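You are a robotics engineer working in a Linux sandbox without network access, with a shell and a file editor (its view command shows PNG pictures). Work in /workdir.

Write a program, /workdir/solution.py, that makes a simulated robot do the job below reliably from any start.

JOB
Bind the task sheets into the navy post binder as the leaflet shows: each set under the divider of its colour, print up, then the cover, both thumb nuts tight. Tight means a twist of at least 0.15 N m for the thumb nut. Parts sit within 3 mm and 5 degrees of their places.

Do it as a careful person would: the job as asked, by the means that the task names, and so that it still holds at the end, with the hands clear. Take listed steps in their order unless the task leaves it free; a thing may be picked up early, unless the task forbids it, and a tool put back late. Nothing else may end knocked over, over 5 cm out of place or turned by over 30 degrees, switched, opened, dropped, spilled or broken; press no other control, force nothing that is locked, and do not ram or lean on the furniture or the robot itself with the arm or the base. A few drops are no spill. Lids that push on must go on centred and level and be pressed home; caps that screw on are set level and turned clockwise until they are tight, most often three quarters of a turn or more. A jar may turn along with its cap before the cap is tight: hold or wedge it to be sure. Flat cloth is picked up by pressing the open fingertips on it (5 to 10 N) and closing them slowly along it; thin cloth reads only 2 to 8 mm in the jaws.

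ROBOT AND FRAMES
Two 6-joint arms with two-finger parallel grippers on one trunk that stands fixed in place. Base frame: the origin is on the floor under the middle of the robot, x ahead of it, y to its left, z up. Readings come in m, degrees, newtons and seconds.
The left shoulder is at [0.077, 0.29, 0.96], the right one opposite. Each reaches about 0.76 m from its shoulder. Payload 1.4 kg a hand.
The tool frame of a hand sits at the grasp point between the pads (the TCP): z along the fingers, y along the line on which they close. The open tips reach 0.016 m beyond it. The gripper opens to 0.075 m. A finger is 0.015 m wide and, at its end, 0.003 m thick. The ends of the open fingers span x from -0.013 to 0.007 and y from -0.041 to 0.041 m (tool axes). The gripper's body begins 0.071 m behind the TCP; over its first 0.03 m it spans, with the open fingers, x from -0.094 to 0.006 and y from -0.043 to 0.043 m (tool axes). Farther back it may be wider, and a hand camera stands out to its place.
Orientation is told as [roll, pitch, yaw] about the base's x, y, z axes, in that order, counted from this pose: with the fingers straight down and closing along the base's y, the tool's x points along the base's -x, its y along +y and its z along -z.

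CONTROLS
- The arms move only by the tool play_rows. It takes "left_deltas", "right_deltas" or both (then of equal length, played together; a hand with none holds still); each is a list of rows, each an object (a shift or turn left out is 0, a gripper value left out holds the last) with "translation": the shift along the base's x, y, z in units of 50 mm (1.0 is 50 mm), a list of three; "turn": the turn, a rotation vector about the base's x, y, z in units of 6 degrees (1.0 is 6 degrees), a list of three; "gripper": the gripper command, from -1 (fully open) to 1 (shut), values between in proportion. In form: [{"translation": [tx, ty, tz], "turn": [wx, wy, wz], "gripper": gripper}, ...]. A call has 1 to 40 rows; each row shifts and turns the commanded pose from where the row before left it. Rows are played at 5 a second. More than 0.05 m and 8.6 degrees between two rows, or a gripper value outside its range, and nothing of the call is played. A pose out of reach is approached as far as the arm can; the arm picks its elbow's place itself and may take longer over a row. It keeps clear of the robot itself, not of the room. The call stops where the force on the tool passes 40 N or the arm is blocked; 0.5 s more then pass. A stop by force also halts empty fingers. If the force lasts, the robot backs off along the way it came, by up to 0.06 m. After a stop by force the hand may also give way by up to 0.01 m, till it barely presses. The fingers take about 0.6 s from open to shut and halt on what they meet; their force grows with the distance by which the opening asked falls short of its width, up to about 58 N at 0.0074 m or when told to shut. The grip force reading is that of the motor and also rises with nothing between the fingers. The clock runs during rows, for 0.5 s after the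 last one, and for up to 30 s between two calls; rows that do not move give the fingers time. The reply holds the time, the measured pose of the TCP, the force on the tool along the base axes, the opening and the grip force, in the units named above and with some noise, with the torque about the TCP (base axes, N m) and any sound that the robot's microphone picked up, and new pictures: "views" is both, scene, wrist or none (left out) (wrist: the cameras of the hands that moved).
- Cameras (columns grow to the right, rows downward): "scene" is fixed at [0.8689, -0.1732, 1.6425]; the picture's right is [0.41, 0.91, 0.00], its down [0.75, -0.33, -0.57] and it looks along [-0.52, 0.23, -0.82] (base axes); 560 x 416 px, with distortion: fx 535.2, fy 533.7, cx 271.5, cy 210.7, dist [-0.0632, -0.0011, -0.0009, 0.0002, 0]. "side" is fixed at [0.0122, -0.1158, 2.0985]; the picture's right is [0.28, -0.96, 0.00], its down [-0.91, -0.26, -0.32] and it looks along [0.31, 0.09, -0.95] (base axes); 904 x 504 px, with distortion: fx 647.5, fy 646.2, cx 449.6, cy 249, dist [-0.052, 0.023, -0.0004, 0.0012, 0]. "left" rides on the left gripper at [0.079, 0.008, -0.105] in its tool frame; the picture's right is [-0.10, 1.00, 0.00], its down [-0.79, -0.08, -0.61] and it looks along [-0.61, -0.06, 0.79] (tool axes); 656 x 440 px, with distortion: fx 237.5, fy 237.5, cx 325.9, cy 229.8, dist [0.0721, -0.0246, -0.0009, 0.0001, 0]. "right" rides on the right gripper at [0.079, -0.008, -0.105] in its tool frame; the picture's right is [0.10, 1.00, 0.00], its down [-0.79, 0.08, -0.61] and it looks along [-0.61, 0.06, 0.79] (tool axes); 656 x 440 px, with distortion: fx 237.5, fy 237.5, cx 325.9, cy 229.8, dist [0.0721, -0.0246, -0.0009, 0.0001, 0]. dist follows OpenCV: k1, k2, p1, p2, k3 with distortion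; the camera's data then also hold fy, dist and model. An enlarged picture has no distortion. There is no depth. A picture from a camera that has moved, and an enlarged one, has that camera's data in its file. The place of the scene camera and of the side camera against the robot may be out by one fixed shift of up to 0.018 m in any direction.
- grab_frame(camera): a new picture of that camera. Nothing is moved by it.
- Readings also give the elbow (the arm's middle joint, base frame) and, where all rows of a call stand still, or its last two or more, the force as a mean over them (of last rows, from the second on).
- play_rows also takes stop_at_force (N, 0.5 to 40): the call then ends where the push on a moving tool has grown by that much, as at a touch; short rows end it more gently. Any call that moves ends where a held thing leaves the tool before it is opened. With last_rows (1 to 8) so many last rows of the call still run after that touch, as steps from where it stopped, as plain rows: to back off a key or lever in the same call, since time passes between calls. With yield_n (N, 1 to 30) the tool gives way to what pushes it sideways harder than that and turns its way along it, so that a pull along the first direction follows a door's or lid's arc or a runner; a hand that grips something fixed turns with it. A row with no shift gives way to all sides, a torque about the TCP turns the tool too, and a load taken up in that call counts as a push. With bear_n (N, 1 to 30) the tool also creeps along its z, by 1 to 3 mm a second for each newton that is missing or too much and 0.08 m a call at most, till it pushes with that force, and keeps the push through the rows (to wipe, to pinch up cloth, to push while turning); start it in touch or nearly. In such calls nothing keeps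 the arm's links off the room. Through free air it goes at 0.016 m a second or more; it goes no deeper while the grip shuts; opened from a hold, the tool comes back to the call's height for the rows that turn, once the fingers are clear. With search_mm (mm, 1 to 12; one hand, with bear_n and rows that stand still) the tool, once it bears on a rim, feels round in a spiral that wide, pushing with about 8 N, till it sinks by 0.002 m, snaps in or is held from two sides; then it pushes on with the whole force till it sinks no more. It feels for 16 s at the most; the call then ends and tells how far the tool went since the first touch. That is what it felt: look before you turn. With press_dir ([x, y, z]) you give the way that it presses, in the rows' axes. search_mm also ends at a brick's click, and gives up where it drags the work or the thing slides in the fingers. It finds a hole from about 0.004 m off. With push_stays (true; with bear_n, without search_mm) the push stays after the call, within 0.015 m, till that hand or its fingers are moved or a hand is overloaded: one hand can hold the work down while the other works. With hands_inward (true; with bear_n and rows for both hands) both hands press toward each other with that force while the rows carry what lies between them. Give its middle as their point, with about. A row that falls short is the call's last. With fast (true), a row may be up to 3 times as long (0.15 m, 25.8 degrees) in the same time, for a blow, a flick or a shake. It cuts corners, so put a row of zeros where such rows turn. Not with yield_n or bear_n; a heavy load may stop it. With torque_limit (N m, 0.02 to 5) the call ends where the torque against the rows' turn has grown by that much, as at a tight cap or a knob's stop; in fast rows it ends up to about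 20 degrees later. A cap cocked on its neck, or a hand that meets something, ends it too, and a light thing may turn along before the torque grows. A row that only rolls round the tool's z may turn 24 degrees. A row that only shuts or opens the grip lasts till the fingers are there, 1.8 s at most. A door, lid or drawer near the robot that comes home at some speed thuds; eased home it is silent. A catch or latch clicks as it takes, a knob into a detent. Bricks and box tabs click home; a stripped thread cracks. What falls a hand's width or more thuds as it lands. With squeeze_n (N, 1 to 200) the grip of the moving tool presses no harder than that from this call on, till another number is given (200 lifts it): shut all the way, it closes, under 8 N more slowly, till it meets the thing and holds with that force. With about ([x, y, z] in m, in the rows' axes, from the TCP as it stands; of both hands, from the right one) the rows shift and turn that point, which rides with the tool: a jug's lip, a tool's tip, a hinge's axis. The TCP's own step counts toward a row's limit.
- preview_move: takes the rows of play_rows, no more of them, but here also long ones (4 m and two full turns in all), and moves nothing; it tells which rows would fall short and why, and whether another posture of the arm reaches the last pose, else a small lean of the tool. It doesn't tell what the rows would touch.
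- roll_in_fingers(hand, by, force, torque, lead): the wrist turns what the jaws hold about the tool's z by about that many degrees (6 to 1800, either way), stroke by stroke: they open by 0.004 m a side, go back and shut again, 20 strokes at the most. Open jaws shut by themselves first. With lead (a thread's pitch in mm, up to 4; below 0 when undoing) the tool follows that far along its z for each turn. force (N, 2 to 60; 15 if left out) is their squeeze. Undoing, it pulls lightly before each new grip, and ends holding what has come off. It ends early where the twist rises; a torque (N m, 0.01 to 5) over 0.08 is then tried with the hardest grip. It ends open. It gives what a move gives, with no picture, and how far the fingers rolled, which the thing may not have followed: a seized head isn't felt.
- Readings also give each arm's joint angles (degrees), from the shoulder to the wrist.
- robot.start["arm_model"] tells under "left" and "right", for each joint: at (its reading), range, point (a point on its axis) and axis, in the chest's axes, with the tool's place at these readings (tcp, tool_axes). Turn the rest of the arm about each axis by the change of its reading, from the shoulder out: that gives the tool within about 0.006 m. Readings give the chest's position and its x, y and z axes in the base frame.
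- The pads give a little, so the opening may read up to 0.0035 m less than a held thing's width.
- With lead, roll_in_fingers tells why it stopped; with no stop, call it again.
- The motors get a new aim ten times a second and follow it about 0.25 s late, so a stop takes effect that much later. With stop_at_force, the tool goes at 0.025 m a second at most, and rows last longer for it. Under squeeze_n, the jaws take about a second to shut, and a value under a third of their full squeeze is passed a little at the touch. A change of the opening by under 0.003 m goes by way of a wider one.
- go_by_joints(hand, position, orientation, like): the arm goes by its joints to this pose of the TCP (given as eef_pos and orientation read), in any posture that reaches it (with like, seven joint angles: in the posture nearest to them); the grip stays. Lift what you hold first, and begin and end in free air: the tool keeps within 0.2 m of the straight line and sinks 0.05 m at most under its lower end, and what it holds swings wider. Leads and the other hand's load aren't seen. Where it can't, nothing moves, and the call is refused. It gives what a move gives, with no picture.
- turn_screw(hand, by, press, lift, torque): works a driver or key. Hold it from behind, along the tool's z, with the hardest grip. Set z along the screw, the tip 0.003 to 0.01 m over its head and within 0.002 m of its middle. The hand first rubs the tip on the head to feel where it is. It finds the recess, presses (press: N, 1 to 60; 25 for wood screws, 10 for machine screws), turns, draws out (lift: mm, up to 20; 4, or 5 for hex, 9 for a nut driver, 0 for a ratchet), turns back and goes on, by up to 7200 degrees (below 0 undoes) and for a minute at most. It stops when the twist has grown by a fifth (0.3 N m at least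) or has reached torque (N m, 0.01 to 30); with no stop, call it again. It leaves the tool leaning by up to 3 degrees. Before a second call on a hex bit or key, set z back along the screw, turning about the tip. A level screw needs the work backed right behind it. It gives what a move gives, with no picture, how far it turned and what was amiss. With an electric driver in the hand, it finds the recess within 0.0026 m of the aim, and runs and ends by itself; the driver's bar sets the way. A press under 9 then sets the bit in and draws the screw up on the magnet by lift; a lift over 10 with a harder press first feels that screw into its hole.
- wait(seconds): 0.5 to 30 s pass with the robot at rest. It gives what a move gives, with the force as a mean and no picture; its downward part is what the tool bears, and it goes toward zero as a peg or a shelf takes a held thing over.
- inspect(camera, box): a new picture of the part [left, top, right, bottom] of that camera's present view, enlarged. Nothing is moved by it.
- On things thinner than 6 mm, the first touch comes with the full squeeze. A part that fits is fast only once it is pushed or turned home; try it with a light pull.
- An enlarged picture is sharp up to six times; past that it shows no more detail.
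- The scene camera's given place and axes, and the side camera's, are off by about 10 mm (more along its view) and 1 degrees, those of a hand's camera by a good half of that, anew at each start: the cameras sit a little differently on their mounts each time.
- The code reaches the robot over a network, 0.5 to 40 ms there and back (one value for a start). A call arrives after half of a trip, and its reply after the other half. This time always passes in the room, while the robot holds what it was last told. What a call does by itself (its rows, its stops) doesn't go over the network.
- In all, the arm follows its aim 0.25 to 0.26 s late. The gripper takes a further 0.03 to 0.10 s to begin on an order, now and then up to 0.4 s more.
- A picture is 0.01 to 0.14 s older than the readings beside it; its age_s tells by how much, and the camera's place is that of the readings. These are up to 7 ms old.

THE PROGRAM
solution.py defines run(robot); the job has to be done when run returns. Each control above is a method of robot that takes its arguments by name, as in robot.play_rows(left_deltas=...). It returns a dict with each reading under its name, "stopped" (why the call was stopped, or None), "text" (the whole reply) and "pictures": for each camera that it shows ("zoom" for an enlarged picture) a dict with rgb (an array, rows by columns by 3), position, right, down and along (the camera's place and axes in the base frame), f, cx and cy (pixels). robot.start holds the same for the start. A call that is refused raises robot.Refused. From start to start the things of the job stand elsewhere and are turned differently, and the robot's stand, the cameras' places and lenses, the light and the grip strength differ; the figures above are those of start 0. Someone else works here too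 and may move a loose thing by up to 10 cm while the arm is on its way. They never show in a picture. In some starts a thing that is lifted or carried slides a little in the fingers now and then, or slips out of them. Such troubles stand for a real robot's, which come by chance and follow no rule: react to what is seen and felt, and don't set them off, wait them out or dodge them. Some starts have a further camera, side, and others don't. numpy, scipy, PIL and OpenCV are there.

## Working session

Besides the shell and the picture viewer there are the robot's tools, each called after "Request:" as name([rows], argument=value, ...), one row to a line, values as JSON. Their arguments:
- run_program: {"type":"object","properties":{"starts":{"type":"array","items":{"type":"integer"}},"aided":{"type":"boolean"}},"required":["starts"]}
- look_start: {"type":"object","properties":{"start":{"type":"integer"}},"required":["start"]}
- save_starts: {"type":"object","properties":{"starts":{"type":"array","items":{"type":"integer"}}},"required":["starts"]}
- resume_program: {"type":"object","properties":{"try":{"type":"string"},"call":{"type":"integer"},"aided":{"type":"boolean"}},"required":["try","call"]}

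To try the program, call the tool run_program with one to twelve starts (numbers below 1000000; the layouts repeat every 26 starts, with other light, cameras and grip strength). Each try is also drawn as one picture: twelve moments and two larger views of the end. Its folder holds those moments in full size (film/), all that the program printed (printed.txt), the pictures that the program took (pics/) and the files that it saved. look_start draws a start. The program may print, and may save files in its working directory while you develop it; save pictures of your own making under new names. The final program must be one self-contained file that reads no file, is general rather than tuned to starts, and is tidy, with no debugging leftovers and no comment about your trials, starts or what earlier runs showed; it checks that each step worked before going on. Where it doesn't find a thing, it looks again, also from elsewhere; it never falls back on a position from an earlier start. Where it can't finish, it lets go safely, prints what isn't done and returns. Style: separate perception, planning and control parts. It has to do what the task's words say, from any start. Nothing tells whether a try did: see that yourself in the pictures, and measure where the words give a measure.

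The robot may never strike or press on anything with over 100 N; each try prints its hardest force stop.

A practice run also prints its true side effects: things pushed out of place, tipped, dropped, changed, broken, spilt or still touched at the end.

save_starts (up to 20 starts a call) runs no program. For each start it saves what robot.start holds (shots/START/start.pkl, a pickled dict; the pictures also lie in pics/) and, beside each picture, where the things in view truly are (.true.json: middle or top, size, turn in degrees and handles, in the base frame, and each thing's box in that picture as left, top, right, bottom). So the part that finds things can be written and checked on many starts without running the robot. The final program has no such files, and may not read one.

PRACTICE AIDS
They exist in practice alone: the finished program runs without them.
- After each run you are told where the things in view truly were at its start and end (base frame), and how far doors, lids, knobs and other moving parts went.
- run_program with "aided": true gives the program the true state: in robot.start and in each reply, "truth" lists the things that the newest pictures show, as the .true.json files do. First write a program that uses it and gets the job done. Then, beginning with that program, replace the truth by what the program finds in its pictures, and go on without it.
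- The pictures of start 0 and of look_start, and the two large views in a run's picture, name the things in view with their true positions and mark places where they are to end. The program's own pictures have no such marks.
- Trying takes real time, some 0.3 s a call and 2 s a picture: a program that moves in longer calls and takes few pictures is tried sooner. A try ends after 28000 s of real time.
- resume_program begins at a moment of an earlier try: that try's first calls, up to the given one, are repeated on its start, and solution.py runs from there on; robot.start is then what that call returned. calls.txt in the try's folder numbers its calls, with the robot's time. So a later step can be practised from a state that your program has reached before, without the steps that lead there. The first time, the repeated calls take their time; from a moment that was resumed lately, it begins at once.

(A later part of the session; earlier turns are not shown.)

Request:
run_program(starts=[172,173,174,175,176,177,178,179,180,181,182,187])

```text
start 172: the program ran to its end; ended at 889 s after 559 calls; force stops 0; side effects: none; picture: runs/040_start172/film.png
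truly, at the start (base frame, m): navy post binder middle [0.508, 0.15, 0.767], turned -166.0 degrees; yellow task sheet set middle [0.47, -0.223, 0.83], turned -90.0 degrees; yellow divider middle [0.47, -0.315, 0.837], turned 90.0 degrees; pink task sheet set middle [0.47, -0.285, 0.83], turned -90.0 degrees; pink divider middle [0.47, -0.129, 0.837], turned 90.0 degrees; blue task sheet set middle [0.47, -0.161, 0.83], turned -90.0 degrees; blue divider middle [0.47, -0.253, 0.837], turned 90.0 degrees; navy binder cover middle [0.47, -0.192, 0.841], turned -90.0 degrees; thumb nut middle [0.498, -0.027, 0.757], turned -5.0 degrees; thumb nut middle [0.354, 0.028, 0.757], turned -162.0 degrees; desk sorter middle [0.47, -0.2, 0.776], turned -90.0 degrees
truly, at the end (base frame, m): navy post binder middle [0.474, 0.389, 0.767], turned -108.0 degrees; yellow task sheet set middle [0.475, 0.393, 0.756], turned -108.0 degrees; yellow divider middle [0.473, 0.386, 0.759], turned -108.0 degrees; pink task sheet set middle [0.476, 0.394, 0.763], turned -108.0 degrees; pink divider middle [0.473, 0.387, 0.766], turned -108.0 degrees; blue task sheet set middle [0.475, 0.393, 0.769], turned -108.0 degrees; blue divider middle [0.473, 0.386, 0.772], turned -108.0 degrees; navy binder cover middle [0.473, 0.388, 0.775], turned -108.0 degrees; thumb nut middle [0.457, 0.465, 0.783], turned 81.0 degrees; thumb nut middle [0.533, 0.44, 0.783], turned -96.0 degrees; desk sorter middle [0.47, -0.2, 0.776], turned -90.0 degrees; highlighter cap middle [0.609, -0.461, 0.759], turned 178.0 degrees; highlighter middle [0.612, -0.413, 0.759], turned 177.0 degrees; glue stick cap middle [0.64, -0.24, 0.831], turned -90.0 degrees
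truly, parts that move: stapler arm turns from 0 (shut) to 9 (open) degrees: -0 at the start, -0 to -0 on the way, -0 at the end
The binder is complete.
calls 559 clock 888.9

start 173: the program ran to its end; ended at 816 s after 484 calls; force stops 0; side effects: none; picture: runs/040_start173/film.png
truly, at the start (base frame, m): navy post binder middle [0.455, 0.327, 0.767], turned 163.0 degrees; yellow task sheet set middle [0.47, -0.073, 0.83], turned -90.0 degrees; yellow divider middle [0.47, -0.165, 0.837], turned 90.0 degrees; pink task sheet set middle [0.47, -0.135, 0.83], turned -90.0 degrees; pink divider middle [0.47, 0.021, 0.837], turned 90.0 degrees; blue task sheet set middle [0.47, -0.011, 0.83], turned -90.0 degrees; blue divider middle [0.47, -0.103, 0.837], turned 90.0 degrees; navy binder cover middle [0.47, -0.042, 0.841], turned -90.0 degrees; thumb nut middle [0.515, 0.128, 0.757], turned -142.0 degrees; thumb nut middle [0.371, 0.123, 0.757], turned 133.0 degrees; desk sorter middle [0.47, -0.05, 0.776], turned -90.0 degrees; highlighter cap middle [0.61, -0.311, 0.759], turned 178.0 degrees; binder leaflet middle [0.715, 0.207, 0.883], turned -90.0 degrees; highlighter middle [0.612, -0.263, 0.759], turned 177.0 degrees; marker pen cap middle [0.654, -0.301, 0.759], turned 2.0 degrees
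truly, at the end (base frame, m): navy post binder middle [0.43, 0.406, 0.767], turned -98.0 degrees; yellow task sheet set middle [0.431, 0.411, 0.756], turned -99.0 degrees; yellow divider middle [0.429, 0.403, 0.759], turned -99.0 degrees; pink task sheet set middle [0.43, 0.411, 0.763], turned -98.0 degrees; pink divider middle [0.43, 0.404, 0.766], turned -98.0 degrees; blue task sheet set middle [0.43, 0.41, 0.769], turned -98.0 degrees; blue divider middle [0.429, 0.403, 0.772], turned -98.0 degrees; navy binder cover middle [0.43, 0.405, 0.775], turned -98.0 degrees; thumb nut middle [0.4, 0.478, 0.783], turned -76.0 degrees; thumb nut middle [0.48, 0.466, 0.783], turned -162.0 degrees; highlighter cap middle [0.61, -0.311, 0.759], turned 178.0 degrees
truly, parts that move: stapler arm turns from 0 (shut) to 9 (open) degrees: -0 at the start, -0 to -0 on the way, -0 at the end
The binder is complete.
calls 484 clock 815.5

start 174: the program ran to its end; ended at 931 s after 602 calls; force stops 0; side effects: none; picture: runs/040_start174/film.png
truly, at the start (base frame, m): navy post binder middle [0.489, 0.169, 0.767], turned 13.0 degrees; yellow task sheet set middle [0.47, -0.173, 0.83], turned -88.0 degrees; yellow divider middle [0.47, -0.265, 0.837], turned 90.0 degrees; pink task sheet set middle [0.47, -0.235, 0.83], turned -88.0 degrees; pink divider middle [0.47, -0.079, 0.837], turned 90.0 degrees; blue task sheet set middle [0.47, -0.111, 0.83], turned -88.0 degrees; blue divider middle [0.47, -0.203, 0.837], turned 90.0 degrees; navy binder cover middle [0.47, -0.142, 0.841], turned -88.0 degrees; thumb nut middle [0.564, -0.006, 0.759], turned -31.0 degrees; thumb nut middle [0.418, -0.322, 0.757], turned -140.0 degrees;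 desk sorter middle [0.47, -0.15, 0.776], turned -90.0 degrees; highlighter cap middle [0.609, -0.411, 0.759], turned 178.0 degrees; highlighter middle [0.612, -0.363, 0.759], turned 177.0 degrees
truly, at the end (base frame, m): navy post binder middle [0.481, 0.388, 0.767], turned -76.0 degrees; yellow task sheet set middle [0.48, 0.392, 0.756], turned -76.0 degrees; yellow divider middle [0.481, 0.385, 0.759], turned -76.0 degrees; pink task sheet set middle [0.479, 0.392, 0.763], turned -76.0 degrees; pink divider middle [0.481, 0.385, 0.766], turned -76.0 degrees; navy binder cover middle [0.481, 0.387, 0.775], turned -76.0 degrees; thumb nut middle [0.504, 0.462, 0.783], turned -22.0 degrees; thumb nut middle [0.426, 0.443, 0.783], turned 133.0 degrees; highlighter cap middle [0.609, -0.411, 0.759], turned 178.0 degrees; desk sorter middle [0.47, -0.15, 0.776], turned -90.0 degrees; highlighter middle [0.612, -0.363, 0.759], turned 177.0 degrees; marker pen cap middle [0.654, -0.401, 0.759], turned 2.0 degrees; marker pen middle [0.652, -0.353, 0.759], turned 3.0 degrees; glue stick cap middle [0.64, -0.19, 0.831], turned -90.0 degrees
truly, parts that move: stapler arm turns from 0 (shut) to 9 (open) degrees: -0 at the start, -0 to -0 on the way, -0 at the end
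Trying again: the blue task sheet set does not go onto the posts.
The binder is complete.
calls 602 clock 931.3

start 175: the program ran to its end; ended at 872 s after 519 calls; force stops 0; side effects: none; picture: runs/040_start175/film.png
truly, at the start (base frame, m): navy post binder middle [0.446, 0.17, 0.767], turned 175.0 degrees; yellow task sheet set middle [0.47, -0.173, 0.83], turned -84.0 degrees; yellow divider middle [0.47, -0.265, 0.837], turned 90.0 degrees; pink task sheet set middle [0.47, -0.235, 0.83], turned -84.0 degrees; pink divider middle [0.47, -0.079, 0.837], turned 90.0 degrees; blue task sheet set middle [0.47, -0.111, 0.83], turned -84.0 degrees; blue divider middle [0.47, -0.203, 0.837], turned 90.0 degrees; navy binder cover middle [0.47, -0.142, 0.841], turned -85.0 degrees; thumb nut middle [0.565, -0.005, 0.758], turned -140.0 degrees; thumb nut middle [0.395, -0.331, 0.757], turned 23.0 degrees; desk sorter middle [0.47, -0.15, 0.776], turned -90.0 degrees; binder leaflet middle [0.714, 0.111, 0.883], turned -91.0 degrees; highlighter cap middle [0.609, -0.411, 0.759], turned 178.0 degrees
truly, at the end (base frame, m): navy post binder middle [0.453, 0.357, 0.767], turned -117.0 degrees; yellow task sheet set middle [0.455, 0.361, 0.756], turned -117.0 degrees; yellow divider middle [0.451, 0.355, 0.759], turned -117.0 degrees; pink task sheet set middle [0.455, 0.361, 0.763], turned -117.0 degrees; pink divider middle [0.452, 0.355, 0.766], turned -117.0 degrees; blue task sheet set middle [0.455, 0.361, 0.769], turned -117.0 degrees; navy binder cover middle [0.452, 0.357, 0.775], turned -117.0 degrees; thumb nut middle [0.52, 0.398, 0.783], turned -10.0 degrees; thumb nut middle [0.449, 0.435, 0.783], turned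 52.0 degrees; highlighter cap middle [0.609, -0.411, 0.759], turned 178.0 degrees; desk sorter middle [0.47, -0.15, 0.776], turned -90.0 degrees; highlighter middle [0.612, -0.363, 0.759], turned 177.0 degrees
truly, parts that move: stapler arm turns from 0 (shut) to 9 (open) degrees: -0 at the start, -0 to -0 on the way, -0 at the end
The binder is complete.
calls 519 clock 871.8

start 176: the program ran to its end; ended at 821 s after 500 calls; force stops 0; side effects: none; picture: runs/040_start176/film.png
truly, at the start (base frame, m): navy post binder middle [0.477, 0.313, 0.767], turned -85.0 degrees; yellow task sheet set middle [0.454, -0.04, 0.83], turned -75.0 degrees; yellow divider middle [0.45, -0.131, 0.837], turned 87.0 degrees; pink task sheet set middle [0.451, -0.101, 0.83], turned -75.0 degrees; pink divider middle [0.458, 0.055, 0.837], turned 87.0 degrees; blue task sheet set middle [0.457, 0.022, 0.83], turned -75.0 degrees; blue divider middle [0.452, -0.069, 0.837], turned 87.0 degrees; navy binder cover middle [0.455, -0.009, 0.841], turned -76.0 degrees; thumb nut middle [0.563, 0.091, 0.763], turned 106.0 degrees; thumb nut middle [0.453, 0.177, 0.757], turned 116.0 degrees; desk sorter middle [0.455, -0.017, 0.776], turned -93.0 degrees; highlighter cap middle [0.609, -0.261, 0.759], turned 178.0 degrees; binder leaflet middle [0.713, 0.262, 0.883], turned -91.0 degrees; highlighter middle [0.612, -0.213, 0.759], turned 177.0 degrees
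truly, at the end (base frame, m): navy post binder middle [0.439, 0.393, 0.767], turned -110.0 degrees; yellow task sheet set middle [0.44, 0.397, 0.756], turned -110.0 degrees; yellow divider middle [0.438, 0.391, 0.759], turned -110.0 degrees; pink task sheet set middle [0.44, 0.398, 0.763], turned -110.0 degrees; pink divider middle [0.438, 0.391, 0.766], turned -110.0 degrees; blue task sheet set middle [0.44, 0.397, 0.769], turned -110.0 degrees; blue divider middle [0.438, 0.391, 0.772], turned -110.0 degrees; navy binder cover middle [0.438, 0.393, 0.775], turned -110.0 degrees; thumb nut middle [0.424, 0.47, 0.783], turned 165.0 degrees; thumb nut middle [0.5, 0.442, 0.783], turned 166.0 degrees
truly, parts that move: stapler arm turns from 0 (shut) to 9 (open) degrees: -0 at the start, -0 to -0 on the way, -0 at the end
The binder is complete.
calls 500 clock 821.4

start 177: the program ran to its end; ended at 847 s after 527 calls; force stops 0; side effects: none; picture: runs/040_start177/film.png
truly, at the start (base frame, m): navy post binder middle [0.471, 0.121, 0.767], turned -56.0 degrees; yellow task sheet set middle [0.47, -0.223, 0.83], turned -96.0 degrees; yellow divider middle [0.47, -0.315, 0.837], turned 90.0 degrees; pink task sheet set middle [0.47, -0.285, 0.83], turned -96.0 degrees; pink divider middle [0.47, -0.129, 0.837], turned 90.0 degrees; blue task sheet set middle [0.47, -0.161, 0.83], turned -96.0 degrees; blue divider middle [0.47, -0.253, 0.837], turned 90.0 degrees; navy binder cover middle [0.47, -0.192, 0.841], turned -95.0 degrees; thumb nut middle [0.442, -0.414, 0.757], turned 56.0 degrees; thumb nut middle [0.361, -0.056, 0.758], turned -74.0 degrees; desk sorter middle [0.47, -0.2, 0.776], turned -90.0 degrees
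truly, at the end (base frame, m): navy post binder middle [0.472, 0.338, 0.767], turned -83.0 degrees; yellow task sheet set middle [0.471, 0.342, 0.756], turned -83.0 degrees; yellow divider middle [0.471, 0.336, 0.759], turned -83.0 degrees; pink task sheet set middle [0.471, 0.342, 0.763], turned -83.0 degrees; pink divider middle [0.472, 0.335, 0.766], turned -83.0 degrees; navy binder cover middle [0.472, 0.337, 0.775], turned -83.0 degrees; thumb nut middle [0.424, 0.399, 0.783], turned 81.0 degrees; thumb nut middle [0.503, 0.409, 0.783], turned 22.0 degrees; desk sorter middle [0.47, -0.2, 0.776], turned -90.0 degrees; highlighter cap middle [0.609, -0.461, 0.759], turned 178.0 degrees; highlighter middle [0.612, -0.413, 0.759], turned 177.0 degrees; glue stick cap middle [0.64, -0.24, 0.831], turned -90.0 degrees; marker pen middle [0.652, -0.403, 0.759], turned 3.0 degrees; marker pen cap middle [0.654, -0.451, 0.759], turned 2.0 degrees
truly, parts that move: stapler arm turns from 0 (shut) to 9 (open) degrees: -0 at the start, -0 to -0 on the way, -0 at the end
The binder is complete.
calls 527 clock 846.7

start 178: the program ran to its end; ended at 710 s after 493 calls; force stops 0; side effects: none; picture: runs/040_start178/film.png
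truly, at the start (base frame, m): navy post binder middle [0.407, 0.129, 0.767], turned -96.0 degrees; yellow task sheet set middle [0.441, -0.149, 0.83], turned -76.0 degrees; yellow divider middle [0.438, -0.241, 0.837], turned 89.0 degrees; pink task sheet set middle [0.439, -0.211, 0.83], turned -76.0 degrees; pink divider middle [0.443, -0.055, 0.837], turned 89.0 degrees; blue task sheet set middle [0.442, -0.087, 0.83], turned -76.0 degrees; blue divider middle [0.44, -0.179, 0.837], turned 89.0 degrees; navy binder cover middle [0.442, -0.118, 0.841], turned -77.0 degrees; thumb nut middle [0.305, -0.078, 0.757], turned -54.0 degrees; thumb nut middle [0.531, -0.022, 0.763], turned -85.0 degrees; desk sorter middle [0.441, -0.126, 0.776], turned -91.0 degrees; glue stick cap middle [0.59, -0.19, 0.831], turned -90.0 degrees; glue stick middle [0.59, -0.19, 0.793], turned -90.0 degrees; highlighter middle [0.562, -0.363, 0.759], turned 177.0 degrees; binder leaflet middle [0.667, 0.119, 0.883], turned -91.0 degrees; marker pen middle [0.602, -0.353, 0.759], turned 3.0 degrees
truly, at the end (base frame, m): navy post binder middle [0.408, 0.386, 0.767], turned -87.0 degrees; yellow task sheet set middle [0.407, 0.39, 0.756], turned -87.0 degrees; yellow divider middle [0.407, 0.383, 0.759], turned -87.0 degrees; pink task sheet set middle [0.407, 0.391, 0.763], turned -87.0 degrees; pink divider middle [0.407, 0.383, 0.766], turned -87.0 degrees; blue task sheet set middle [0.407, 0.39, 0.769], turned -87.0 degrees; blue divider middle [0.407, 0.383, 0.772], turned -87.0 degrees; navy binder cover middle [0.407, 0.385, 0.777], turned -87.0 degrees; thumb nut middle [0.444, 0.455, 0.785], turned 166.0 degrees; thumb nut middle [0.364, 0.451, 0.785], turned 180.0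 degrees; highlighter cap middle [0.559, -0.411, 0.759], turned 178.0 degrees; highlighter middle [0.562, -0.363, 0.759], turned 177.0 degrees; marker pen cap middle [0.604, -0.401, 0.759], turned 2.0 degrees; marker pen middle [0.602, -0.353, 0.759], turned 3.0 degrees; glue stick cap middle [0.59, -0.19, 0.831], turned -90.0 degrees; desk sorter middle [0.441, -0.126, 0.776], turned -91.0 degrees
truly, parts that move: stapler arm turns from 0 (shut) to 9 (open) degrees: -0 at the start, -0 to -0 on the way, -0 at the end
Trying again: the binder is not where it was.
The binder is complete.
calls 493 clock 709.7

start 179: the program ran to its end; ended at 868 s after 523 calls; force stops 0; side effects: none; picture: runs/040_start179/film.png
truly, at the start (base frame, m): navy post binder middle [0.418, 0.257, 0.767], turned -65.0 degrees; yellow task sheet set middle [0.409, -0.092, 0.83], turned -88.0 degrees; yellow divider middle [0.413, -0.184, 0.837], turned 92.0 degrees; pink task sheet set middle [0.412, -0.154, 0.83], turned -88.0 degrees; pink divider middle [0.406, 0.002, 0.837], turned 92.0 degrees; blue task sheet set middle [0.407, -0.03, 0.83], turned -88.0 degrees; blue divider middle [0.41, -0.122, 0.837], turned 92.0 degrees; navy binder cover middle [0.408, -0.061, 0.841], turned -88.0 degrees; thumb nut middle [0.496, 0.102, 0.757], turned 3.0 degrees; thumb nut middle [0.321, 0.071, 0.76], turned -22.0 degrees; highlighter cap middle [0.56, -0.311, 0.759], turned 178.0 degrees; desk sorter middle [0.408, -0.069, 0.776], turned -88.0 degrees; highlighter middle [0.562, -0.263, 0.759], turned 177.0 degrees; marker pen cap middle [0.604, -0.301, 0.759], turned 2.0 degrees; marker pen middle [0.602, -0.253, 0.759], turned 3.0 degrees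; binder leaflet middle [0.68, 0.205, 0.883], turned -90.0 degrees
truly, at the end (base frame, m): navy post binder middle [0.432, 0.395, 0.767], turned -108.0 degrees; yellow task sheet set middle [0.433, 0.401, 0.756], turned -108.0 degrees; yellow divider middle [0.43, 0.393, 0.759], turned -108.0 degrees; pink task sheet set middle [0.433, 0.4, 0.763], turned -108.0 degrees; pink divider middle [0.431, 0.393, 0.766], turned -108.0 degrees; blue task sheet set middle [0.433, 0.4, 0.769], turned -108.0 degrees; blue divider middle [0.431, 0.393, 0.772], turned -108.0 degrees; navy binder cover middle [0.432, 0.395, 0.775], turned -108.0 degrees; thumb nut middle [0.415, 0.472, 0.783], turned 60.0 degrees; thumb nut middle [0.491, 0.447, 0.783], turned 121.0 degrees; highlighter cap middle [0.56, -0.311, 0.759], turned 178.0 degrees; highlighter middle [0.562, -0.263, 0.759], turned 177.0 degrees; marker pen cap middle [0.604, -0.301, 0.759], turned 2.0 degrees
truly, parts that move: stapler arm turns from 0 (shut) to 9 (open) degrees: -0 at the start, -0 to -0 on the way, -0 at the end
Trying again: the navy binder cover slipped out of the fingers.
Trying again: the navy binder cover slipped out of the fingers.
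The binder is complete.
calls 523 clock 868.3

start 180: the program ran to its end; ended at 976 s after 550 calls; force stops 0; side effects: none; picture: runs/040_start180/film.png
truly, at the start (base frame, m): navy post binder middle [0.427, 0.241, 0.767], turned -124.0 degrees; yellow task sheet set middle [0.447, -0.118, 0.83], turned -98.0 degrees; yellow divider middle [0.443, -0.21, 0.837], turned 88.0 degrees; pink task sheet set middle [0.444, -0.18, 0.83], turned -98.0 degrees; pink divider middle [0.45, -0.024, 0.837], turned 88.0 degrees; blue task sheet set middle [0.449, -0.056, 0.83], turned -98.0 degrees; blue divider middle [0.445, -0.148, 0.837], turned 88.0 degrees; navy binder cover middle [0.448, -0.087, 0.841], turned -97.0 degrees; thumb nut middle [0.34, 0.019, 0.76], turned -153.0 degrees; highlighter cap middle [0.559, -0.361, 0.759], turned 178.0 degrees; desk sorter middle [0.447, -0.095, 0.776], turned -92.0 degrees; highlighter middle [0.562, -0.313, 0.759], turned 177.0 degrees; binder leaflet middle [0.68, 0.155, 0.883], turned -90.0 degrees; marker pen cap middle [0.604, -0.351, 0.759], turned 2.0 degrees
truly, at the end (base frame, m): navy post binder middle [0.425, 0.391, 0.767], turned -104.0 degrees; yellow task sheet set middle [0.425, 0.395, 0.756], turned -104.0 degrees; yellow divider middle [0.423, 0.389, 0.759], turned -104.0 degrees; pink task sheet set middle [0.425, 0.396, 0.763], turned -104.0 degrees; pink divider middle [0.424, 0.389, 0.766], turned -104.0 degrees; navy binder cover middle [0.424, 0.391, 0.775], turned -104.0 degrees; thumb nut middle [0.402, 0.466, 0.783], turned 60.0 degrees; thumb nut middle [0.48, 0.446, 0.783], turned -67.0 degrees; highlighter cap middle [0.559, -0.361, 0.759], turned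 178.0 degrees; highlighter middle [0.562, -0.313, 0.759], turned 177.0 degrees; marker pen cap middle [0.604, -0.351, 0.759], turned 2.0 degrees; marker pen middle [0.602, -0.303, 0.759], turned 3.0 degrees; desk sorter middle [0.447, -0.095, 0.776], turned -92.0 degrees
truly, parts that move: stapler arm turns from 0 (shut) to 9 (open) degrees: -0 at the start, -0 to -0 on the way, -0 at the end
The binder is complete.
calls 550 clock 976.2

start 181: the program ran to its end; ended at 849 s after 483 calls; force stops 0; side effects: none; picture: runs/040_start181/film.png
truly, at the start (base frame, m): navy post binder middle [0.377, 0.227, 0.767], turned -94.0 degrees; yellow task sheet set middle [0.383, -0.047, 0.83], turned -86.0 degrees; yellow divider middle [0.39, -0.139, 0.837], turned 94.0 degrees; pink task sheet set middle [0.388, -0.109, 0.83], turned -86.0 degrees; pink divider middle [0.377, 0.047, 0.837], turned 94.0 degrees; blue task sheet set middle [0.379, 0.015, 0.83], turned -86.0 degrees; blue divider middle [0.385, -0.077, 0.837], turned 94.0 degrees; navy binder cover middle [0.381, -0.016, 0.841], turned -86.0 degrees; thumb nut middle [0.244, 0.089, 0.757], turned 158.0 degrees; thumb nut middle [0.363, -0.226, 0.757], turned -176.0 degrees; desk sorter middle [0.382, -0.024, 0.776], turned -86.0 degrees; highlighter cap middle [0.509, -0.311, 0.759], turned 178.0 degrees; binder leaflet middle [0.63, 0.205, 0.883], turned -90.0 degrees; glue stick cap middle [0.54, -0.09, 0.831], turned -90.0 degrees; highlighter middle [0.512, -0.263, 0.759], turned 177.0 degrees; marker pen cap middle [0.554, -0.301, 0.759], turned 2.0 degrees
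truly, at the end (base frame, m): navy post binder middle [0.383, 0.418, 0.767], turned -101.0 degrees; yellow task sheet set middle [0.383, 0.422, 0.756], turned -101.0 degrees; yellow divider middle [0.382, 0.416, 0.759], turned -101.0 degrees; pink task sheet set middle [0.384, 0.423, 0.763], turned -101.0 degrees; navy binder cover middle [0.383, 0.418, 0.775], turned -101.0 degrees; thumb nut middle [0.435, 0.476, 0.783], turned -8.0 degrees; thumb nut middle [0.356, 0.491, 0.783], turned -61.0 degrees; highlighter cap middle [0.509, -0.311, 0.759], turned 178.0 degrees; highlighter middle [0.512, -0.263, 0.759], turned 177.0 degrees; marker pen cap middle [0.554, -0.301, 0.759], turned 2.0 degrees; marker pen middle [0.552, -0.253, 0.759], turned 3.0 degrees
truly, parts that move: stapler arm turns from 0 (shut) to 9 (open) degrees: -0 at the start, -0 to -0 on the way, -0 at the end
The binder is complete.
calls 483 clock 849.0

start 182: the program ran to its end; ended at 833 s after 543 calls; force stops 0; side effects: none; picture: runs/040_start182/film.png
truly, at the start (base frame, m): navy post binder middle [0.425, 0.195, 0.767], turned 83.0 degrees; yellow task sheet set middle [0.42, -0.123, 0.83], turned -86.0 degrees; yellow divider middle [0.42, -0.215, 0.837], turned 90.0 degrees; pink task sheet set middle [0.42, -0.185, 0.83], turned -85.0 degrees; pink divider middle [0.42, -0.029, 0.837], turned 90.0 degrees; blue task sheet set middle [0.42, -0.061, 0.83], turned -89.0 degrees; blue divider middle [0.42, -0.153, 0.837], turned 90.0 degrees; navy binder cover middle [0.42, -0.092, 0.841], turned -85.0 degrees; thumb nut middle [0.507, 0.045, 0.758], turned 148.0 degrees; thumb nut middle [0.454, -0.306, 0.757], turned -38.0 degrees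; desk sorter middle [0.42, -0.1, 0.776], turned -90.0 degrees; highlighter cap middle [0.56, -0.361, 0.759], turned 178.0 degrees; binder leaflet middle [0.68, 0.155, 0.883], turned -90.0 degrees; highlighter middle [0.562, -0.313, 0.759], turned 177.0 degrees; marker pen cap middle [0.604, -0.351, 0.759], turned 2.0 degrees; glue stick cap middle [0.59, -0.14, 0.831], turned -90.0 degrees
truly, at the end (base frame, m): navy post binder middle [0.424, 0.4, 0.767], turned -88.0 degrees; yellow task sheet set middle [0.423, 0.404, 0.756], turned -88.0 degrees; yellow divider middle [0.423, 0.397, 0.759], turned -88.0 degrees; pink task sheet set middle [0.423, 0.404, 0.763], turned -88.0 degrees; pink divider middle [0.423, 0.397, 0.766], turned -88.0 degrees; navy binder cover middle [0.423, 0.399, 0.776], turned -88.0 degrees; thumb nut middle [0.461, 0.468, 0.785], turned 144.0 degrees; thumb nut middle [0.381, 0.465, 0.784], turned -123.0 degrees; highlighter cap middle [0.56, -0.361, 0.759], turned 178.0 degrees; highlighter middle [0.562, -0.313, 0.759], turned 177.0 degrees; marker pen cap middle [0.604, -0.351, 0.759], turned 2.0 degrees; marker pen middle [0.602, -0.303, 0.759], turned 3.0 degrees; desk sorter middle [0.42, -0.1, 0.776], turned -90.0 degrees; glue stick cap middle [0.59, -0.14, 0.831], turned -90.0 degrees
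truly, parts that move: stapler arm turns from 0 (shut) to 9 (open) degrees: -0 at the start, -0 to -0 on the way, -0 at the end
Trying again: the blue task sheet set is not seen in the hand.
Trying again: the blue divider slipped out of the fingers.
The binder is complete.
calls 543 clock 833.4

start 187: the program ran to its end; ended at 927 s after 560 calls; force stops 0; side effects: none; picture: runs/040_start187/film.png
truly, at the start (base frame, m): navy post binder middle [0.476, 0.157, 0.767], turned -112.0 degrees; yellow task sheet set middle [0.458, -0.253, 0.83], turned -85.0 degrees; yellow divider middle [0.448, -0.344, 0.837], turned 83.0 degrees; pink task sheet set middle [0.451, -0.315, 0.83], turned -85.0 degrees; pink divider middle [0.47, -0.159, 0.837], turned 83.0 degrees; blue task sheet set middle [0.466, -0.191, 0.83], turned -85.0 degrees; blue divider middle [0.455, -0.283, 0.837], turned 83.0 degrees; navy binder cover middle [0.462, -0.222, 0.841], turned -85.0 degrees; thumb nut middle [0.453, -0.043, 0.757], turned -73.0 degrees; thumb nut middle [0.544, -0.115, 0.763], turned 179.0 degrees; desk sorter middle [0.461, -0.23, 0.776], turned -97.0 degrees; highlighter cap middle [0.609, -0.461, 0.759], turned 178.0 degrees
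truly, at the end (base frame, m): navy post binder middle [0.479, 0.369, 0.767], turned -112.0 degrees; yellow task sheet set middle [0.481, 0.374, 0.756], turned -112.0 degrees; yellow divider middle [0.478, 0.368, 0.759], turned -112.0 degrees; pink task sheet set middle [0.48, 0.373, 0.763], turned -112.0 degrees; pink divider middle [0.478, 0.367, 0.766], turned -112.0 degrees; blue task sheet set middle [0.48, 0.373, 0.769], turned -112.0 degrees; blue divider middle [0.48, 0.366, 0.772], turned -111.0 degrees; navy binder cover middle [0.478, 0.369, 0.775], turned -112.0 degrees; thumb nut middle [0.541, 0.416, 0.783], turned -39.0 degrees; thumb nut middle [0.467, 0.446, 0.783], turned -87.0 degrees; desk sorter middle [0.461, -0.23, 0.776], turned -97.0 degrees; highlighter cap middle [0.609, -0.461, 0.759], turned 178.0 degrees; highlighter middle [0.612, -0.413, 0.759], turned 177.0 degrees; glue stick cap middle [0.64, -0.24, 0.831], turned -90.0 degrees; marker pen cap middle [0.654, -0.451, 0.759], turned 2.0 degrees; marker pen middle [0.652, -0.403, 0.759], turned 3.0 degrees
truly, parts that move: stapler arm turns from 0 (shut) to 9 (open) degrees: -0 at the start, -0 to -0 on the way, -0 at the end
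The binder is complete.
calls 560 clock 926.6
```

```bash
cd /workdir/runs/040_start178; n=$(grep -n "> bind_sheet navy" log.txt | head -1 | cut -d: -f1); tail -n +$n log.txt | cut -c1-170 | grep -v "> shut\|= True left 2" | head -190
```

```text
 236  324.8  > bind_sheet navy binder cover
 236  324.8   > watch_posts
 236  324.8   > take_sheet navy binder cover
 239  332.6    m83 right sorter: True 0.92 0.91 251 d [-0.4 -0.7 -1.1  0.3  0.2 -0.1]
 239  332.6    m84 right navy binder cover: True 0.89 0.87 182 d [-0.1 -0.1  0.5 -0.   0.3  0. ]
 243  337.6     = True right 2.6 F 6
 244  340.3   > present_sheet navy binder cover
 244  340.3    > watch_posts
 247  347.8    m85 left navy binder cover: True 0.99 0.98 456 d [ 4.4  2.8 -0.1 -0.6  0.8  0.1]
 247  347.8    m86 left blue divider: True 1.00 1.00 197 d [-0.1 -0.2  0.1 -0.   0.1 -0. ]
 247  347.8    m87 left binder: True 0.95 0.95 361 d [-0.  -0.   0.2  0.1 -0.1 -0.1]
 247  347.8   > thread navy binder cover
 250  351.4    m88 left navy binder cover: True 0.99 0.99 437 d [-0.1  0.8 -0.   0.2 -0.4 -0. ]
 250  351.4    holes [[-1.2, 0.8, 12.8], [-1.0, 0.8, 13.4]] F [-4.3, -8.4, 5.2]
 251  352.4    holes [[-0.6, 1.8, 11.8], [-0.3, 1.8, 11.7]] F [-1.1, -1.9, 1.0]
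 252  353.1    holes [[0.1, -0.2, 8.7], [0.2, -0.2, 8.4]] F [0.7, 0.4, 1.3]
 253  353.9    holes [[1.1, 0.0, 4.9], [1.4, 0.0, 4.6]] F [-2.4, -3.6, 1.8]
 254  354.6    holes [[1.0, -0.4, 0.8], [0.8, -0.4, 0.3]] F [-3.8, -7.1, 5.2]
 255  355.3    holes [[0.3, -1.3, 0.6], [0.1, -1.3, 0.4]] F [-2.6, -4.6, 2.9]
 256  356.1    holes [[0.3, -1.3, 0.6], [0.1, -1.3, 0.4]] F [-3.1, -4.7, 2.9]
 257  356.8    holes [[0.5, 0.1, 1.2], [0.4, 0.1, 1.1]] F [-3.2, -5.3, 2.7]
 258  357.7    holes [[-0.3, 1.4, -0.8], [-0.0, 1.4, -0.8]] F [-2.6, -1.7, 3.6]
 259  358.4    holes [[-0.3, 0.2, -1.9], [-0.0, 0.2, -1.9]] F [1.7, 2.4, -1.4]
 260  359.2    holes [[-0.6, -1.4, -2.9], [-0.6, -1.4, -2.4]] F [-3.8, -7.5, 5.7]
 261  359.9    holes [[-0.0, 0.9, -3.7], [0.1, 0.9, -3.1]] F [-3.5, -6.3, 4.7]
 262  360.6    holes [[1.1, 0.2, -6.9], [1.3, 0.2, -6.7]] F [0.4, 0.4, 0.3]
 264  360.6    m89 left navy binder cover: True 0.95 0.95 398 d [-0.9 -1.4 -0.5 -0.3 -0.   0. ]
 264  360.6    holes [[0.4, -1.2, -7.3], [0.7, -1.2, -7.5]] F [0.4, 0.4, 0.3]
 264  360.6   > release_sheet navy binder cover
 267  367.2   > flatten navy binder cover
 267  367.2    > watch_posts
 269  367.2    > top_sheet left .
 269  367.2     m90 left navy binder cover: True 0.97 0.97 380 d [ 0.7 -1.2  0.3 -0.3  0.4 -0.1]
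 269  367.2     m91 left binder: True 0.95 0.95 104 d [-0.8  0.8  0.5  0.1  0.1  0. ]
 269  367.2     m92 left navy binder cover: True 0.96 0.96 380 d [ 0.7 -1.2  1.8 -0.2  1.  -0.1]
 269  367.2     m93 left binder: True 0.95 0.95 104 d [-0.8  0.7  0.5  0.   0.   0.1]
 269  367.2     = 0.002 
 270  374.4  snap fasten
 270  374.4  > fasten 1
 270  374.4   > fetch_nut
 270  374.4    > find_nut
 270  374.4     > nut_places
 270  374.4      = <generator object Job.nut_places at 0x7fcb508a1d20> 
 270  374.4     > look_at left [0.303, -0.081, 0.757]
 271  378.3      = True 
 272  378.3     m94 left sorter: True 0.70 0.70 187 d [ 2.7 -1.2  2.1 -0.4 -0.1  0.1]
 273  378.3     found thumb nut 2 [300.  -80.6 756.3] tilt 1
 273  378.3     = ('thumb nut 2', 'left', '.') 
 273  378.3    > pick_nut left thumb nut 2 .
 277  384.4     m95 left thumb nut 2: True 0.97 0.97 196 d [-1.  -1.8  3.9 -0.6 -0.1 -0. ]
 280  385.9     m96 left thumb nut 2: True 0.95 0.94 194 d [0.4 0.4 0.1 0.  0.1 0.1]
 284  391.0     = True 
 286  391.0    m97 left thumb nut 2: True 0.97 0.96 128 d [-0.1 -0.2  3.   0.7  1.2 -0. ]
 286  391.0    = thumb nut 2 
 286  391.0   snap seat_nut
 286  391.0   > seat_nut thumb nut 2 1
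 288  397.1    > see_nut_over_post thumb nut 2 1
 290  397.1     m98 left thumb nut 2: True 0.99 0.98 128 d [ 0.   0.  -0.  -0.1 -0.1  0. ]
 290  397.1     m99 left navy binder cover: True 0.89 0.89 237 d [-4.4 -4.9 -0.8 -0.3  0.6 -0.3]
 290  397.1     m100 left binder: True 0.90 0.90 78 d [-0.2 -0.1  0.1  0.   0.  -0. ]
 291  398.3    nut [-0.2 -0.3  6.9] F [0.4, -0.3, 1.6] T [-0.07, 0.06, -0.05]
 292  399.1    nut [ 0.3 -0.5  3.1] F [-2.4, 0.4, 1.6] T [-0.05, 0.02, -0.02]
 293  399.9    nut [-0.1 -0.7  1.3] F [-6.1, -1.2, 1.2] T [0.02, -0.03, -0.05]
 294  400.6    nut [-0.4  0.2  0.8] F [3.3, 1.5, -0.8] T [0.0, 0.02, -0.03]
 295  401.3    nut [-0.5  0.5 -0.4] F [1.0, 1.1, 0.5] T [-0.01, 0.05, -0.04]
 296  402.1    nut [-0.3  1.1 -0.2] F [3.5, 0.7, 0.0] T [0.06, 0.04, -0.06]
 297  402.8    nut [-1.1  0.7 -0.4] F [4.5, 1.3, 0.4] T [0.04, 0.06, -0.02]
 298  403.5    nut [-0.4  0.7 -0.3] F [6.0, 1.4, 2.4] T [-0.03, 0.03, 0.01]
 299  404.3    nut [ 0.7 -0.2  0.2] F [1.5, 0.3, -0.1] T [0.04, 0.0, -0.05]
 300  405.0    nut [ 0.6 -0.6 -1.2] F [0.1, 0.9, 2.7] T [-0.01, 0.07, -0.01]
 301  405.7    nut [ 0.1 -1.3 -1.6] F [-5.6, -1.5, 5.8] T [-0.01, -0.03, 0.04]
 302  406.5    nut [ 0.1 -1.2 -2.2] F [-0.6, -0.2, 11.3] T [0.05, 0.02, 0.04]
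 302  406.5    > see_lowered_nut thumb nut 2
 304  406.5     m101 left thumb nut 2: True 0.96 0.94 128 d [ 0.   0.  -0.  -0.  -0.2  0. ]
 304  406.5     m102 left navy binder cover: True 0.94 0.94 177 d [-2.1 -1.5 -1.9 -0.4 -0.1  0.1]
 304  406.5     = True 
 304  406.5    nut [ 2.2  0.4 -0.5] F [-0.6, -0.2, 11.3] T [0.05, 0.02, 0.04]
 306  408.8    > see_nut_over_post thumb nut 2 1
 308  408.8     m103 left thumb nut 2: True 1.00 0.98 128 d [-0. -0.  0. -0. -0. -0.]
 308  408.8     m104 left navy binder cover: True 0.91 0.91 239 d [-1.6 -1.3  1.4  0.   0.1  0.1]
 308  408.8     m105 left binder: True 0.90 0.90 78 d [-0.2 -0.2 -0.1 -0.  -0.   0. ]
 309  410.1    nut [ 0.  -1.   9.7] F [-0.8, 0.8, 2.2] T [-0.05, 0.06, -0.04]
 310  410.8    nut [ 0.1 -1.8  7.5] F [-4.8, -0.3, 0.7] T [-0.03, 0.09, -0.04]
 311  411.5    nut [-1.2 -0.3  4.9] F [0.3, 0.7, 1.3] T [-0.02, 0.0, -0.04]
 312  412.2    nut [-0.5  0.5  2.9] F [2.3, 1.7, -0.5] T [-0.05, 0.02, -0.03]
 313  413.0    nut [-0.4 -1.6  1.3] F [3.4, 1.1, -0.3] T [0.02, 0.01, 0.01]
 314  413.7    nut [-1.4 -1.9  1.1] F [-3.0, -0.8, -0.6] T [-0.01, 0.04, 0.04]
 315  414.4    nut [-0.2 -0.5  1. ] F [-4.2, -0.9, 0.6] T [-0.02, 0.01, 0.03]
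 316  415.2    nut [0.2 0.  0.9] F [-3.0, -0.2, 1.1] T [-0.06, 0.04, 0.0]
 317  415.9    nut [-0.9  0.9  0.5] F [-2.0, -0.7, 0.3] T [0.02, -0.04, 0.03]
 318  416.6    nut [-0.9  0.9  0.5] F [-1.9, -0.2, 1.5] T [0.01, -0.02, 0.02]
 319  417.3    nut [-1.  -0.4 -0.1] F [1.9, 0.9, 0.2] T [-0.02, -0.01, 0.06]
 320  418.1    nut [-0.9 -0.2 -1.5] F [-0.3, -0.8, 2.2] T [-0.02, 0.01, -0.01]
 321  418.8    nut [-0.7 -0.8 -3.9] F [0.1, -0.9, 0.9] T [-0.16, 0.48, 0.05]
 321  418.8    > see_lowered_nut thumb nut 2
 323  418.8     m106 left thumb nut 2: True 0.98 0.98 128 d [-0.1 -0.1  0.1 -0.1 -0.1  0. ]
 323  418.8     m107 left navy binder cover: True 0.95 0.95 175 d [-0.8 -0.8 -0.6 -0.  -0.1 -0.1]
 323  418.8     = True 
 323  418.8    nut [ 0.1 -0.  -3.3] F [0.1, -0.9, 0.9] T [-0.16, 0.48, 0.05]
 323  418.8    > stroke 1 . [0.468, 0.445, 0.788]
 323  418.8     nut [ 0.1 -0.  -3.3] F [0.1, -0.9, 0.9] T [-0.16, 0.48, 0.05]
 325  425.4   snap tighten
 325  425.4   > tighten 1
 327  430.9    m108 left navy binder cover: True 0.95 0.95 153 d [-3.  -3.6 -0.5 -0.5  0.1  0.2]
 327  430.9    m109 left thumb nut 2: True 0.98 0.98 97 d [-0.3 -0.1 -0.9  0.1  0.4  0.1]
 332  434.9    > stroke 1 . [0.468, 0.445, 0.788]
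 332  434.9     nut [-0.1  0.  -3.8] F [0.5, 0.9, 0.1] T [-0.06, -0.04, 0.02]
 336  447.8    m110 left navy binder cover: True 0.95 0.95 158 d [-5.9 -1.  -0.8 -0.3  0.1 -0.7]
 336  447.8    m111 left thumb nut 2: True 0.97 0.97 97 d [-0.6 -0.1 -1.   0.1  0.1  0.1]
 339  450.5    > stroke 1 . [0.468, 0.445, 0.788]
 339  450.5     nut [-0.1  0.  -4.3] F [1.4, -0.1, 2.1] T [0.0, 0.07, 0.02]
 343  463.9    m112 left navy binder cover: True 0.96 0.96 155 d [-1.6 -1.9 -0.2 -0.3  0.1  0.2]
 343  463.9    m113 left thumb nut 2: True 0.97 0.97 97 d [-0.2 -0.1 -0.5  0.3  0.4  0. ]
 347  467.4    > stroke 1 . [0.468, 0.445, 0.788]
 347  467.4     nut [-0.   0.  -4.6] F [3.9, 1.1, 1.8] T [0.01, 0.04, -0.03]
 351  480.7    m114 left navy binder cover: True 0.95 0.95 153 d [-1.  -1.8 -0.3 -0.2 -0.   0. ]
 351  480.7    m115 left thumb nut 2: True 0.98 0.98 97 d [-0.3 -0.2 -0.7  0.1  0.8  0. ]
 354  483.4    > stroke 1 . [0.468, 0.445, 0.788]
 354  483.4     nut [-0.  -0.  -4.9] F [0.4, -1.6, 0.0] T [0.08, 0.11, 0.0]
 358  496.8    m116 left navy binder cover: True 0.95 0.95 151 d [-0.4 -0.4 -0.4 -0.2 -0.1 -0.2]
 358  496.8    m117 left thumb nut 2: True 0.97 0.97 97 d [-0.5 -0.2 -1.   0.3  0.6  0.1]
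 360  498.8    > stroke 1 . [0.468, 0.445, 0.788]
 360  498.8     nut [-0.1  0.  -5.4] F [-3.2, -0.6, 0.9] T [0.04, 0.01, -0.03]
 364  511.8    m118 left navy binder cover: True 0.95 0.95 151 d [-0.8 -0.6 -0.8 -0.2 -0.1 -0.1]
 364  511.8    m119 left thumb nut 2: True 0.98 0.98 97 d [-0.3 -0.2 -0.9  0.1  0.3  0.1]
 366  513.7    > stroke 1 . [0.468, 0.445, 0.788]
 366  513.7     nut [-0.  -0.  -5.9] F [-4.9, -3.0, 0.3] T [0.02, -0.14, -0.06]
 367  518.8     STOP play_rows stopped in row 17 (left hand): the torque grew by the amount asked; the commanded pose is now the measured one
 368  519.7     = 2.003 
 370  523.5    m120 left navy binder cover: True 0.93 0.93 152 d [ 0.6 -1.4 -0.7 -0.3 -0.8 -0.1]
 370  523.5    m121 left thumb nut 2: True 0.96 0.96 97 d [-0.3 -0.3 -1.  -0.   0.9  0.1]
 372  525.5    > stroke 1 . [0.468, 0.445, 0.788]
 372  525.5     nut [-0.1 -0.  -6.4] F [-0.9, -1.4, 0.0] T [0.09, 0.02, -0.02]
 373  526.4     STOP play_rows stopped in row 3 (left hand): the torque grew by the amount asked; the commanded pose is now the measured one
 374  527.8     = 0.07 
 375  527.8    m122 left navy binder cover: True 0.96 0.96 153 d [ 0.  -0.1  0.  -0.1 -0.3 -0.1]
 375  527.8    m123 left thumb nut 2: True 0.98 0.98 97 d [-0.1 -0.1 -0.2  0.3  0.7  0. ]
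 375  527.8    nut [-0.   0.  -6.5] F [-0.4, -0.4, 0.1] T [0.03, -0.02, 0.01]
 376  529.6  snap fasten
 376  529.6  > fasten 0
 376  529.6   > fetch_nut
 376  529.6    > find_nut
 376  529.6     > nut_places
 376  529.6      = <generator object Job.nut_places at 0x7fcb508a1d20> 
 376  529.6     > look_at left [0.53, -0.026, 0.762]
 377  533.6      = True 
 378  533.6     m124 left sorter: False 0.91 0.91 74 d [-1.1 -0.3  0.1 -0.1  0.2 -0. ]
 379  533.6     found thumb nut 1 [529.2 -25.  761.9] tilt 1
 379  533.6     = ('thumb nut 1', 'left', '.') 
 379  533.6    > pick_nut left thumb nut 1 .
 383  539.7     m125 left thumb nut 1: True 0.95 0.94 196 d [-1.  -1.9  1.  -0.1 -0.2 -0. ]
 386  541.3     m126 left thumb nut 1: True 0.91 0.89 200 d [ 0.4  2.2  0.2  0.3  0.2 -0. ]
 389  544.9     = True 
 391  544.9    m127 left thumb nut 1: True 0.94 0.94 114 d [-0.7 -0.3  0.6 -1.   0.  -0. ]
 391  544.9    = thumb nut 1 
 391  544.9   snap seat_nut
 391  544.9   > seat_nut thumb nut 1 0
 393  551.6    > see_nut_over_post thumb nut 1 0
 395  551.6     m128 left thumb nut 1: True 0.96 0.96 106 d [ 0.   0.1 -0.   0.3  0.9  0. ]
 395  551.6     m129 left navy binder cover: True 0.95 0.95 205 d [ 0.6 -1.3  0.7 -0.1 -0.1 -0.2]
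 395  551.6     m130 left binder: True 0.95 0.95 52 d [0.2 0.1 0.6 0.  0.2 0.1]
 396  553.1    nut [1.  0.2 7.2] F [0.4, 1.2, 2.0] T [-0.05, 0.06, -0.07]
 397  553.8    nut [ 0.9 -0.2  5.6] F [-1.2, 0.4, 0.8] T [-0.05, 0.02, -0.02]
 398  554.5    nut [0.4 0.4 1.9] F [-2.9, -0.7, 1.2] T [-0.08, 0.03, -0.04]
 399  555.3    nut [-0.2 -0.   0.2] F [4.4, 0.8, 4.3] T [-0.07, -0.02, 0.09]
 400  556.0    nut [-1.5 -1.2 -0.4] F [3.6, 0.2, 6.8] T [-0.12, 0.05, -0.04]
 401  556.7    nut [ 0.  -0.3 -0.3] F [-1.9, -1.2, 4.5] T [-0.07, -0.05, 0.01]
 402  557.5    nut [-1.5 -1.1 -0.5] F [3.1, -1.0, 8.8] T [-0.11, -0.01, 0.0]
 403  558.2    nut [-1.5 -1.1 -0.5] F [3.5, -1.1, 7.8] T [-0.03, 0.09, -0.01]
 404  558.9    nut [-1.2 -0.9 -0.2] F [-3.7, -1.4, 4.7] T [0.03, 0.06, 0.0]
 405  559.7    nut [-0.4 -0.1 -0.3] F [2.8, 0.9, 6.8] T [-0.06, 0.04, 0.02]
 406  560.4    nut [-0.3 -0.5 -0.9] F [3.3, -0.4, 11.8] T [-0.11, 0.05, 0.0]
 407  561.1    nut [-0.8 -1.  -1.4] F [1.3, -0.8, 15.1] T [-0.11, 0.08, 0.0]
 407  561.1    > see_lowered_nut thumb nut 1
 409  561.1     m131 left thumb nut 1: True 0.93 0.92 116 d [ 0.4  0.1 -0.1 -0.1 -0.6 -0. ]
 409  561.1     m132 left navy binder cover: True 0.93 0.93 168 d [ 1.6  0.2 -1.3 -0.1 -0.5 -0.1]
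 409  561.1     = True 
 409  561.1    nut [-2.7 -1.4 -0.5] F [1.3, -0.8, 15.1] T [-0.11, 0.08, 0.0]
 411  563.6    > see_nut_over_post thumb nut 1 0
 413  563.6     m133 left thumb nut 1: True 0.99 0.98 116 d [ 0.1  0.  -0.1  0.  -0.   0. ]
 413  563.6     m134 left navy binder cover: True 0.92 0.92 208 d [-1.  -0.6  2.4  0.1  0.2  0. ]
 413  563.6     m135 left binder: True 0.89 0.89 52 d [ 0.1 -0.   0.4 -0.   0.1  0.1]
 414  565.1    nut [ 1.  -0.2  9.6] F [-4.8, -0.1, 1.0] T [-0.01, 0.02, -0.02]
 415  565.9    nut [ 2.4 -0.1  7.3] F [-0.5, 0.3, -0.1] T [-0.03, 0.04, -0.01]
 416  566.6    nut [1.8 0.4 5.2] F [0.1, 0.2, 2.1] T [-0.06, 0.02, -0.01]
 417  567.3    nut [ 1.1 -0.5  2.9] F [0.3, 0.8, 1.8] T [-0.05, 0.03, -0.03]
 418  568.1    nut [0.8 0.4 2.7] F [-4.5, -0.6, 0.2] T [0.04, -0.04, -0.04]
 419  568.8    nut [0.4 0.  1.5] F [-3.3, 0.3, 1.9] T [0.0, 0.02, -0.04]
 420  569.5    nut [ 0.2 -0.3 -0.9] F [-0.4, 0.3, 1.3] T [-0.01, 0.06, -0.04]
 421  570.2    nut [ 0.9 -0.  -1.7] F [-4.3, -0.5, 0.6] T [0.04, -0.03, -0.01]
```

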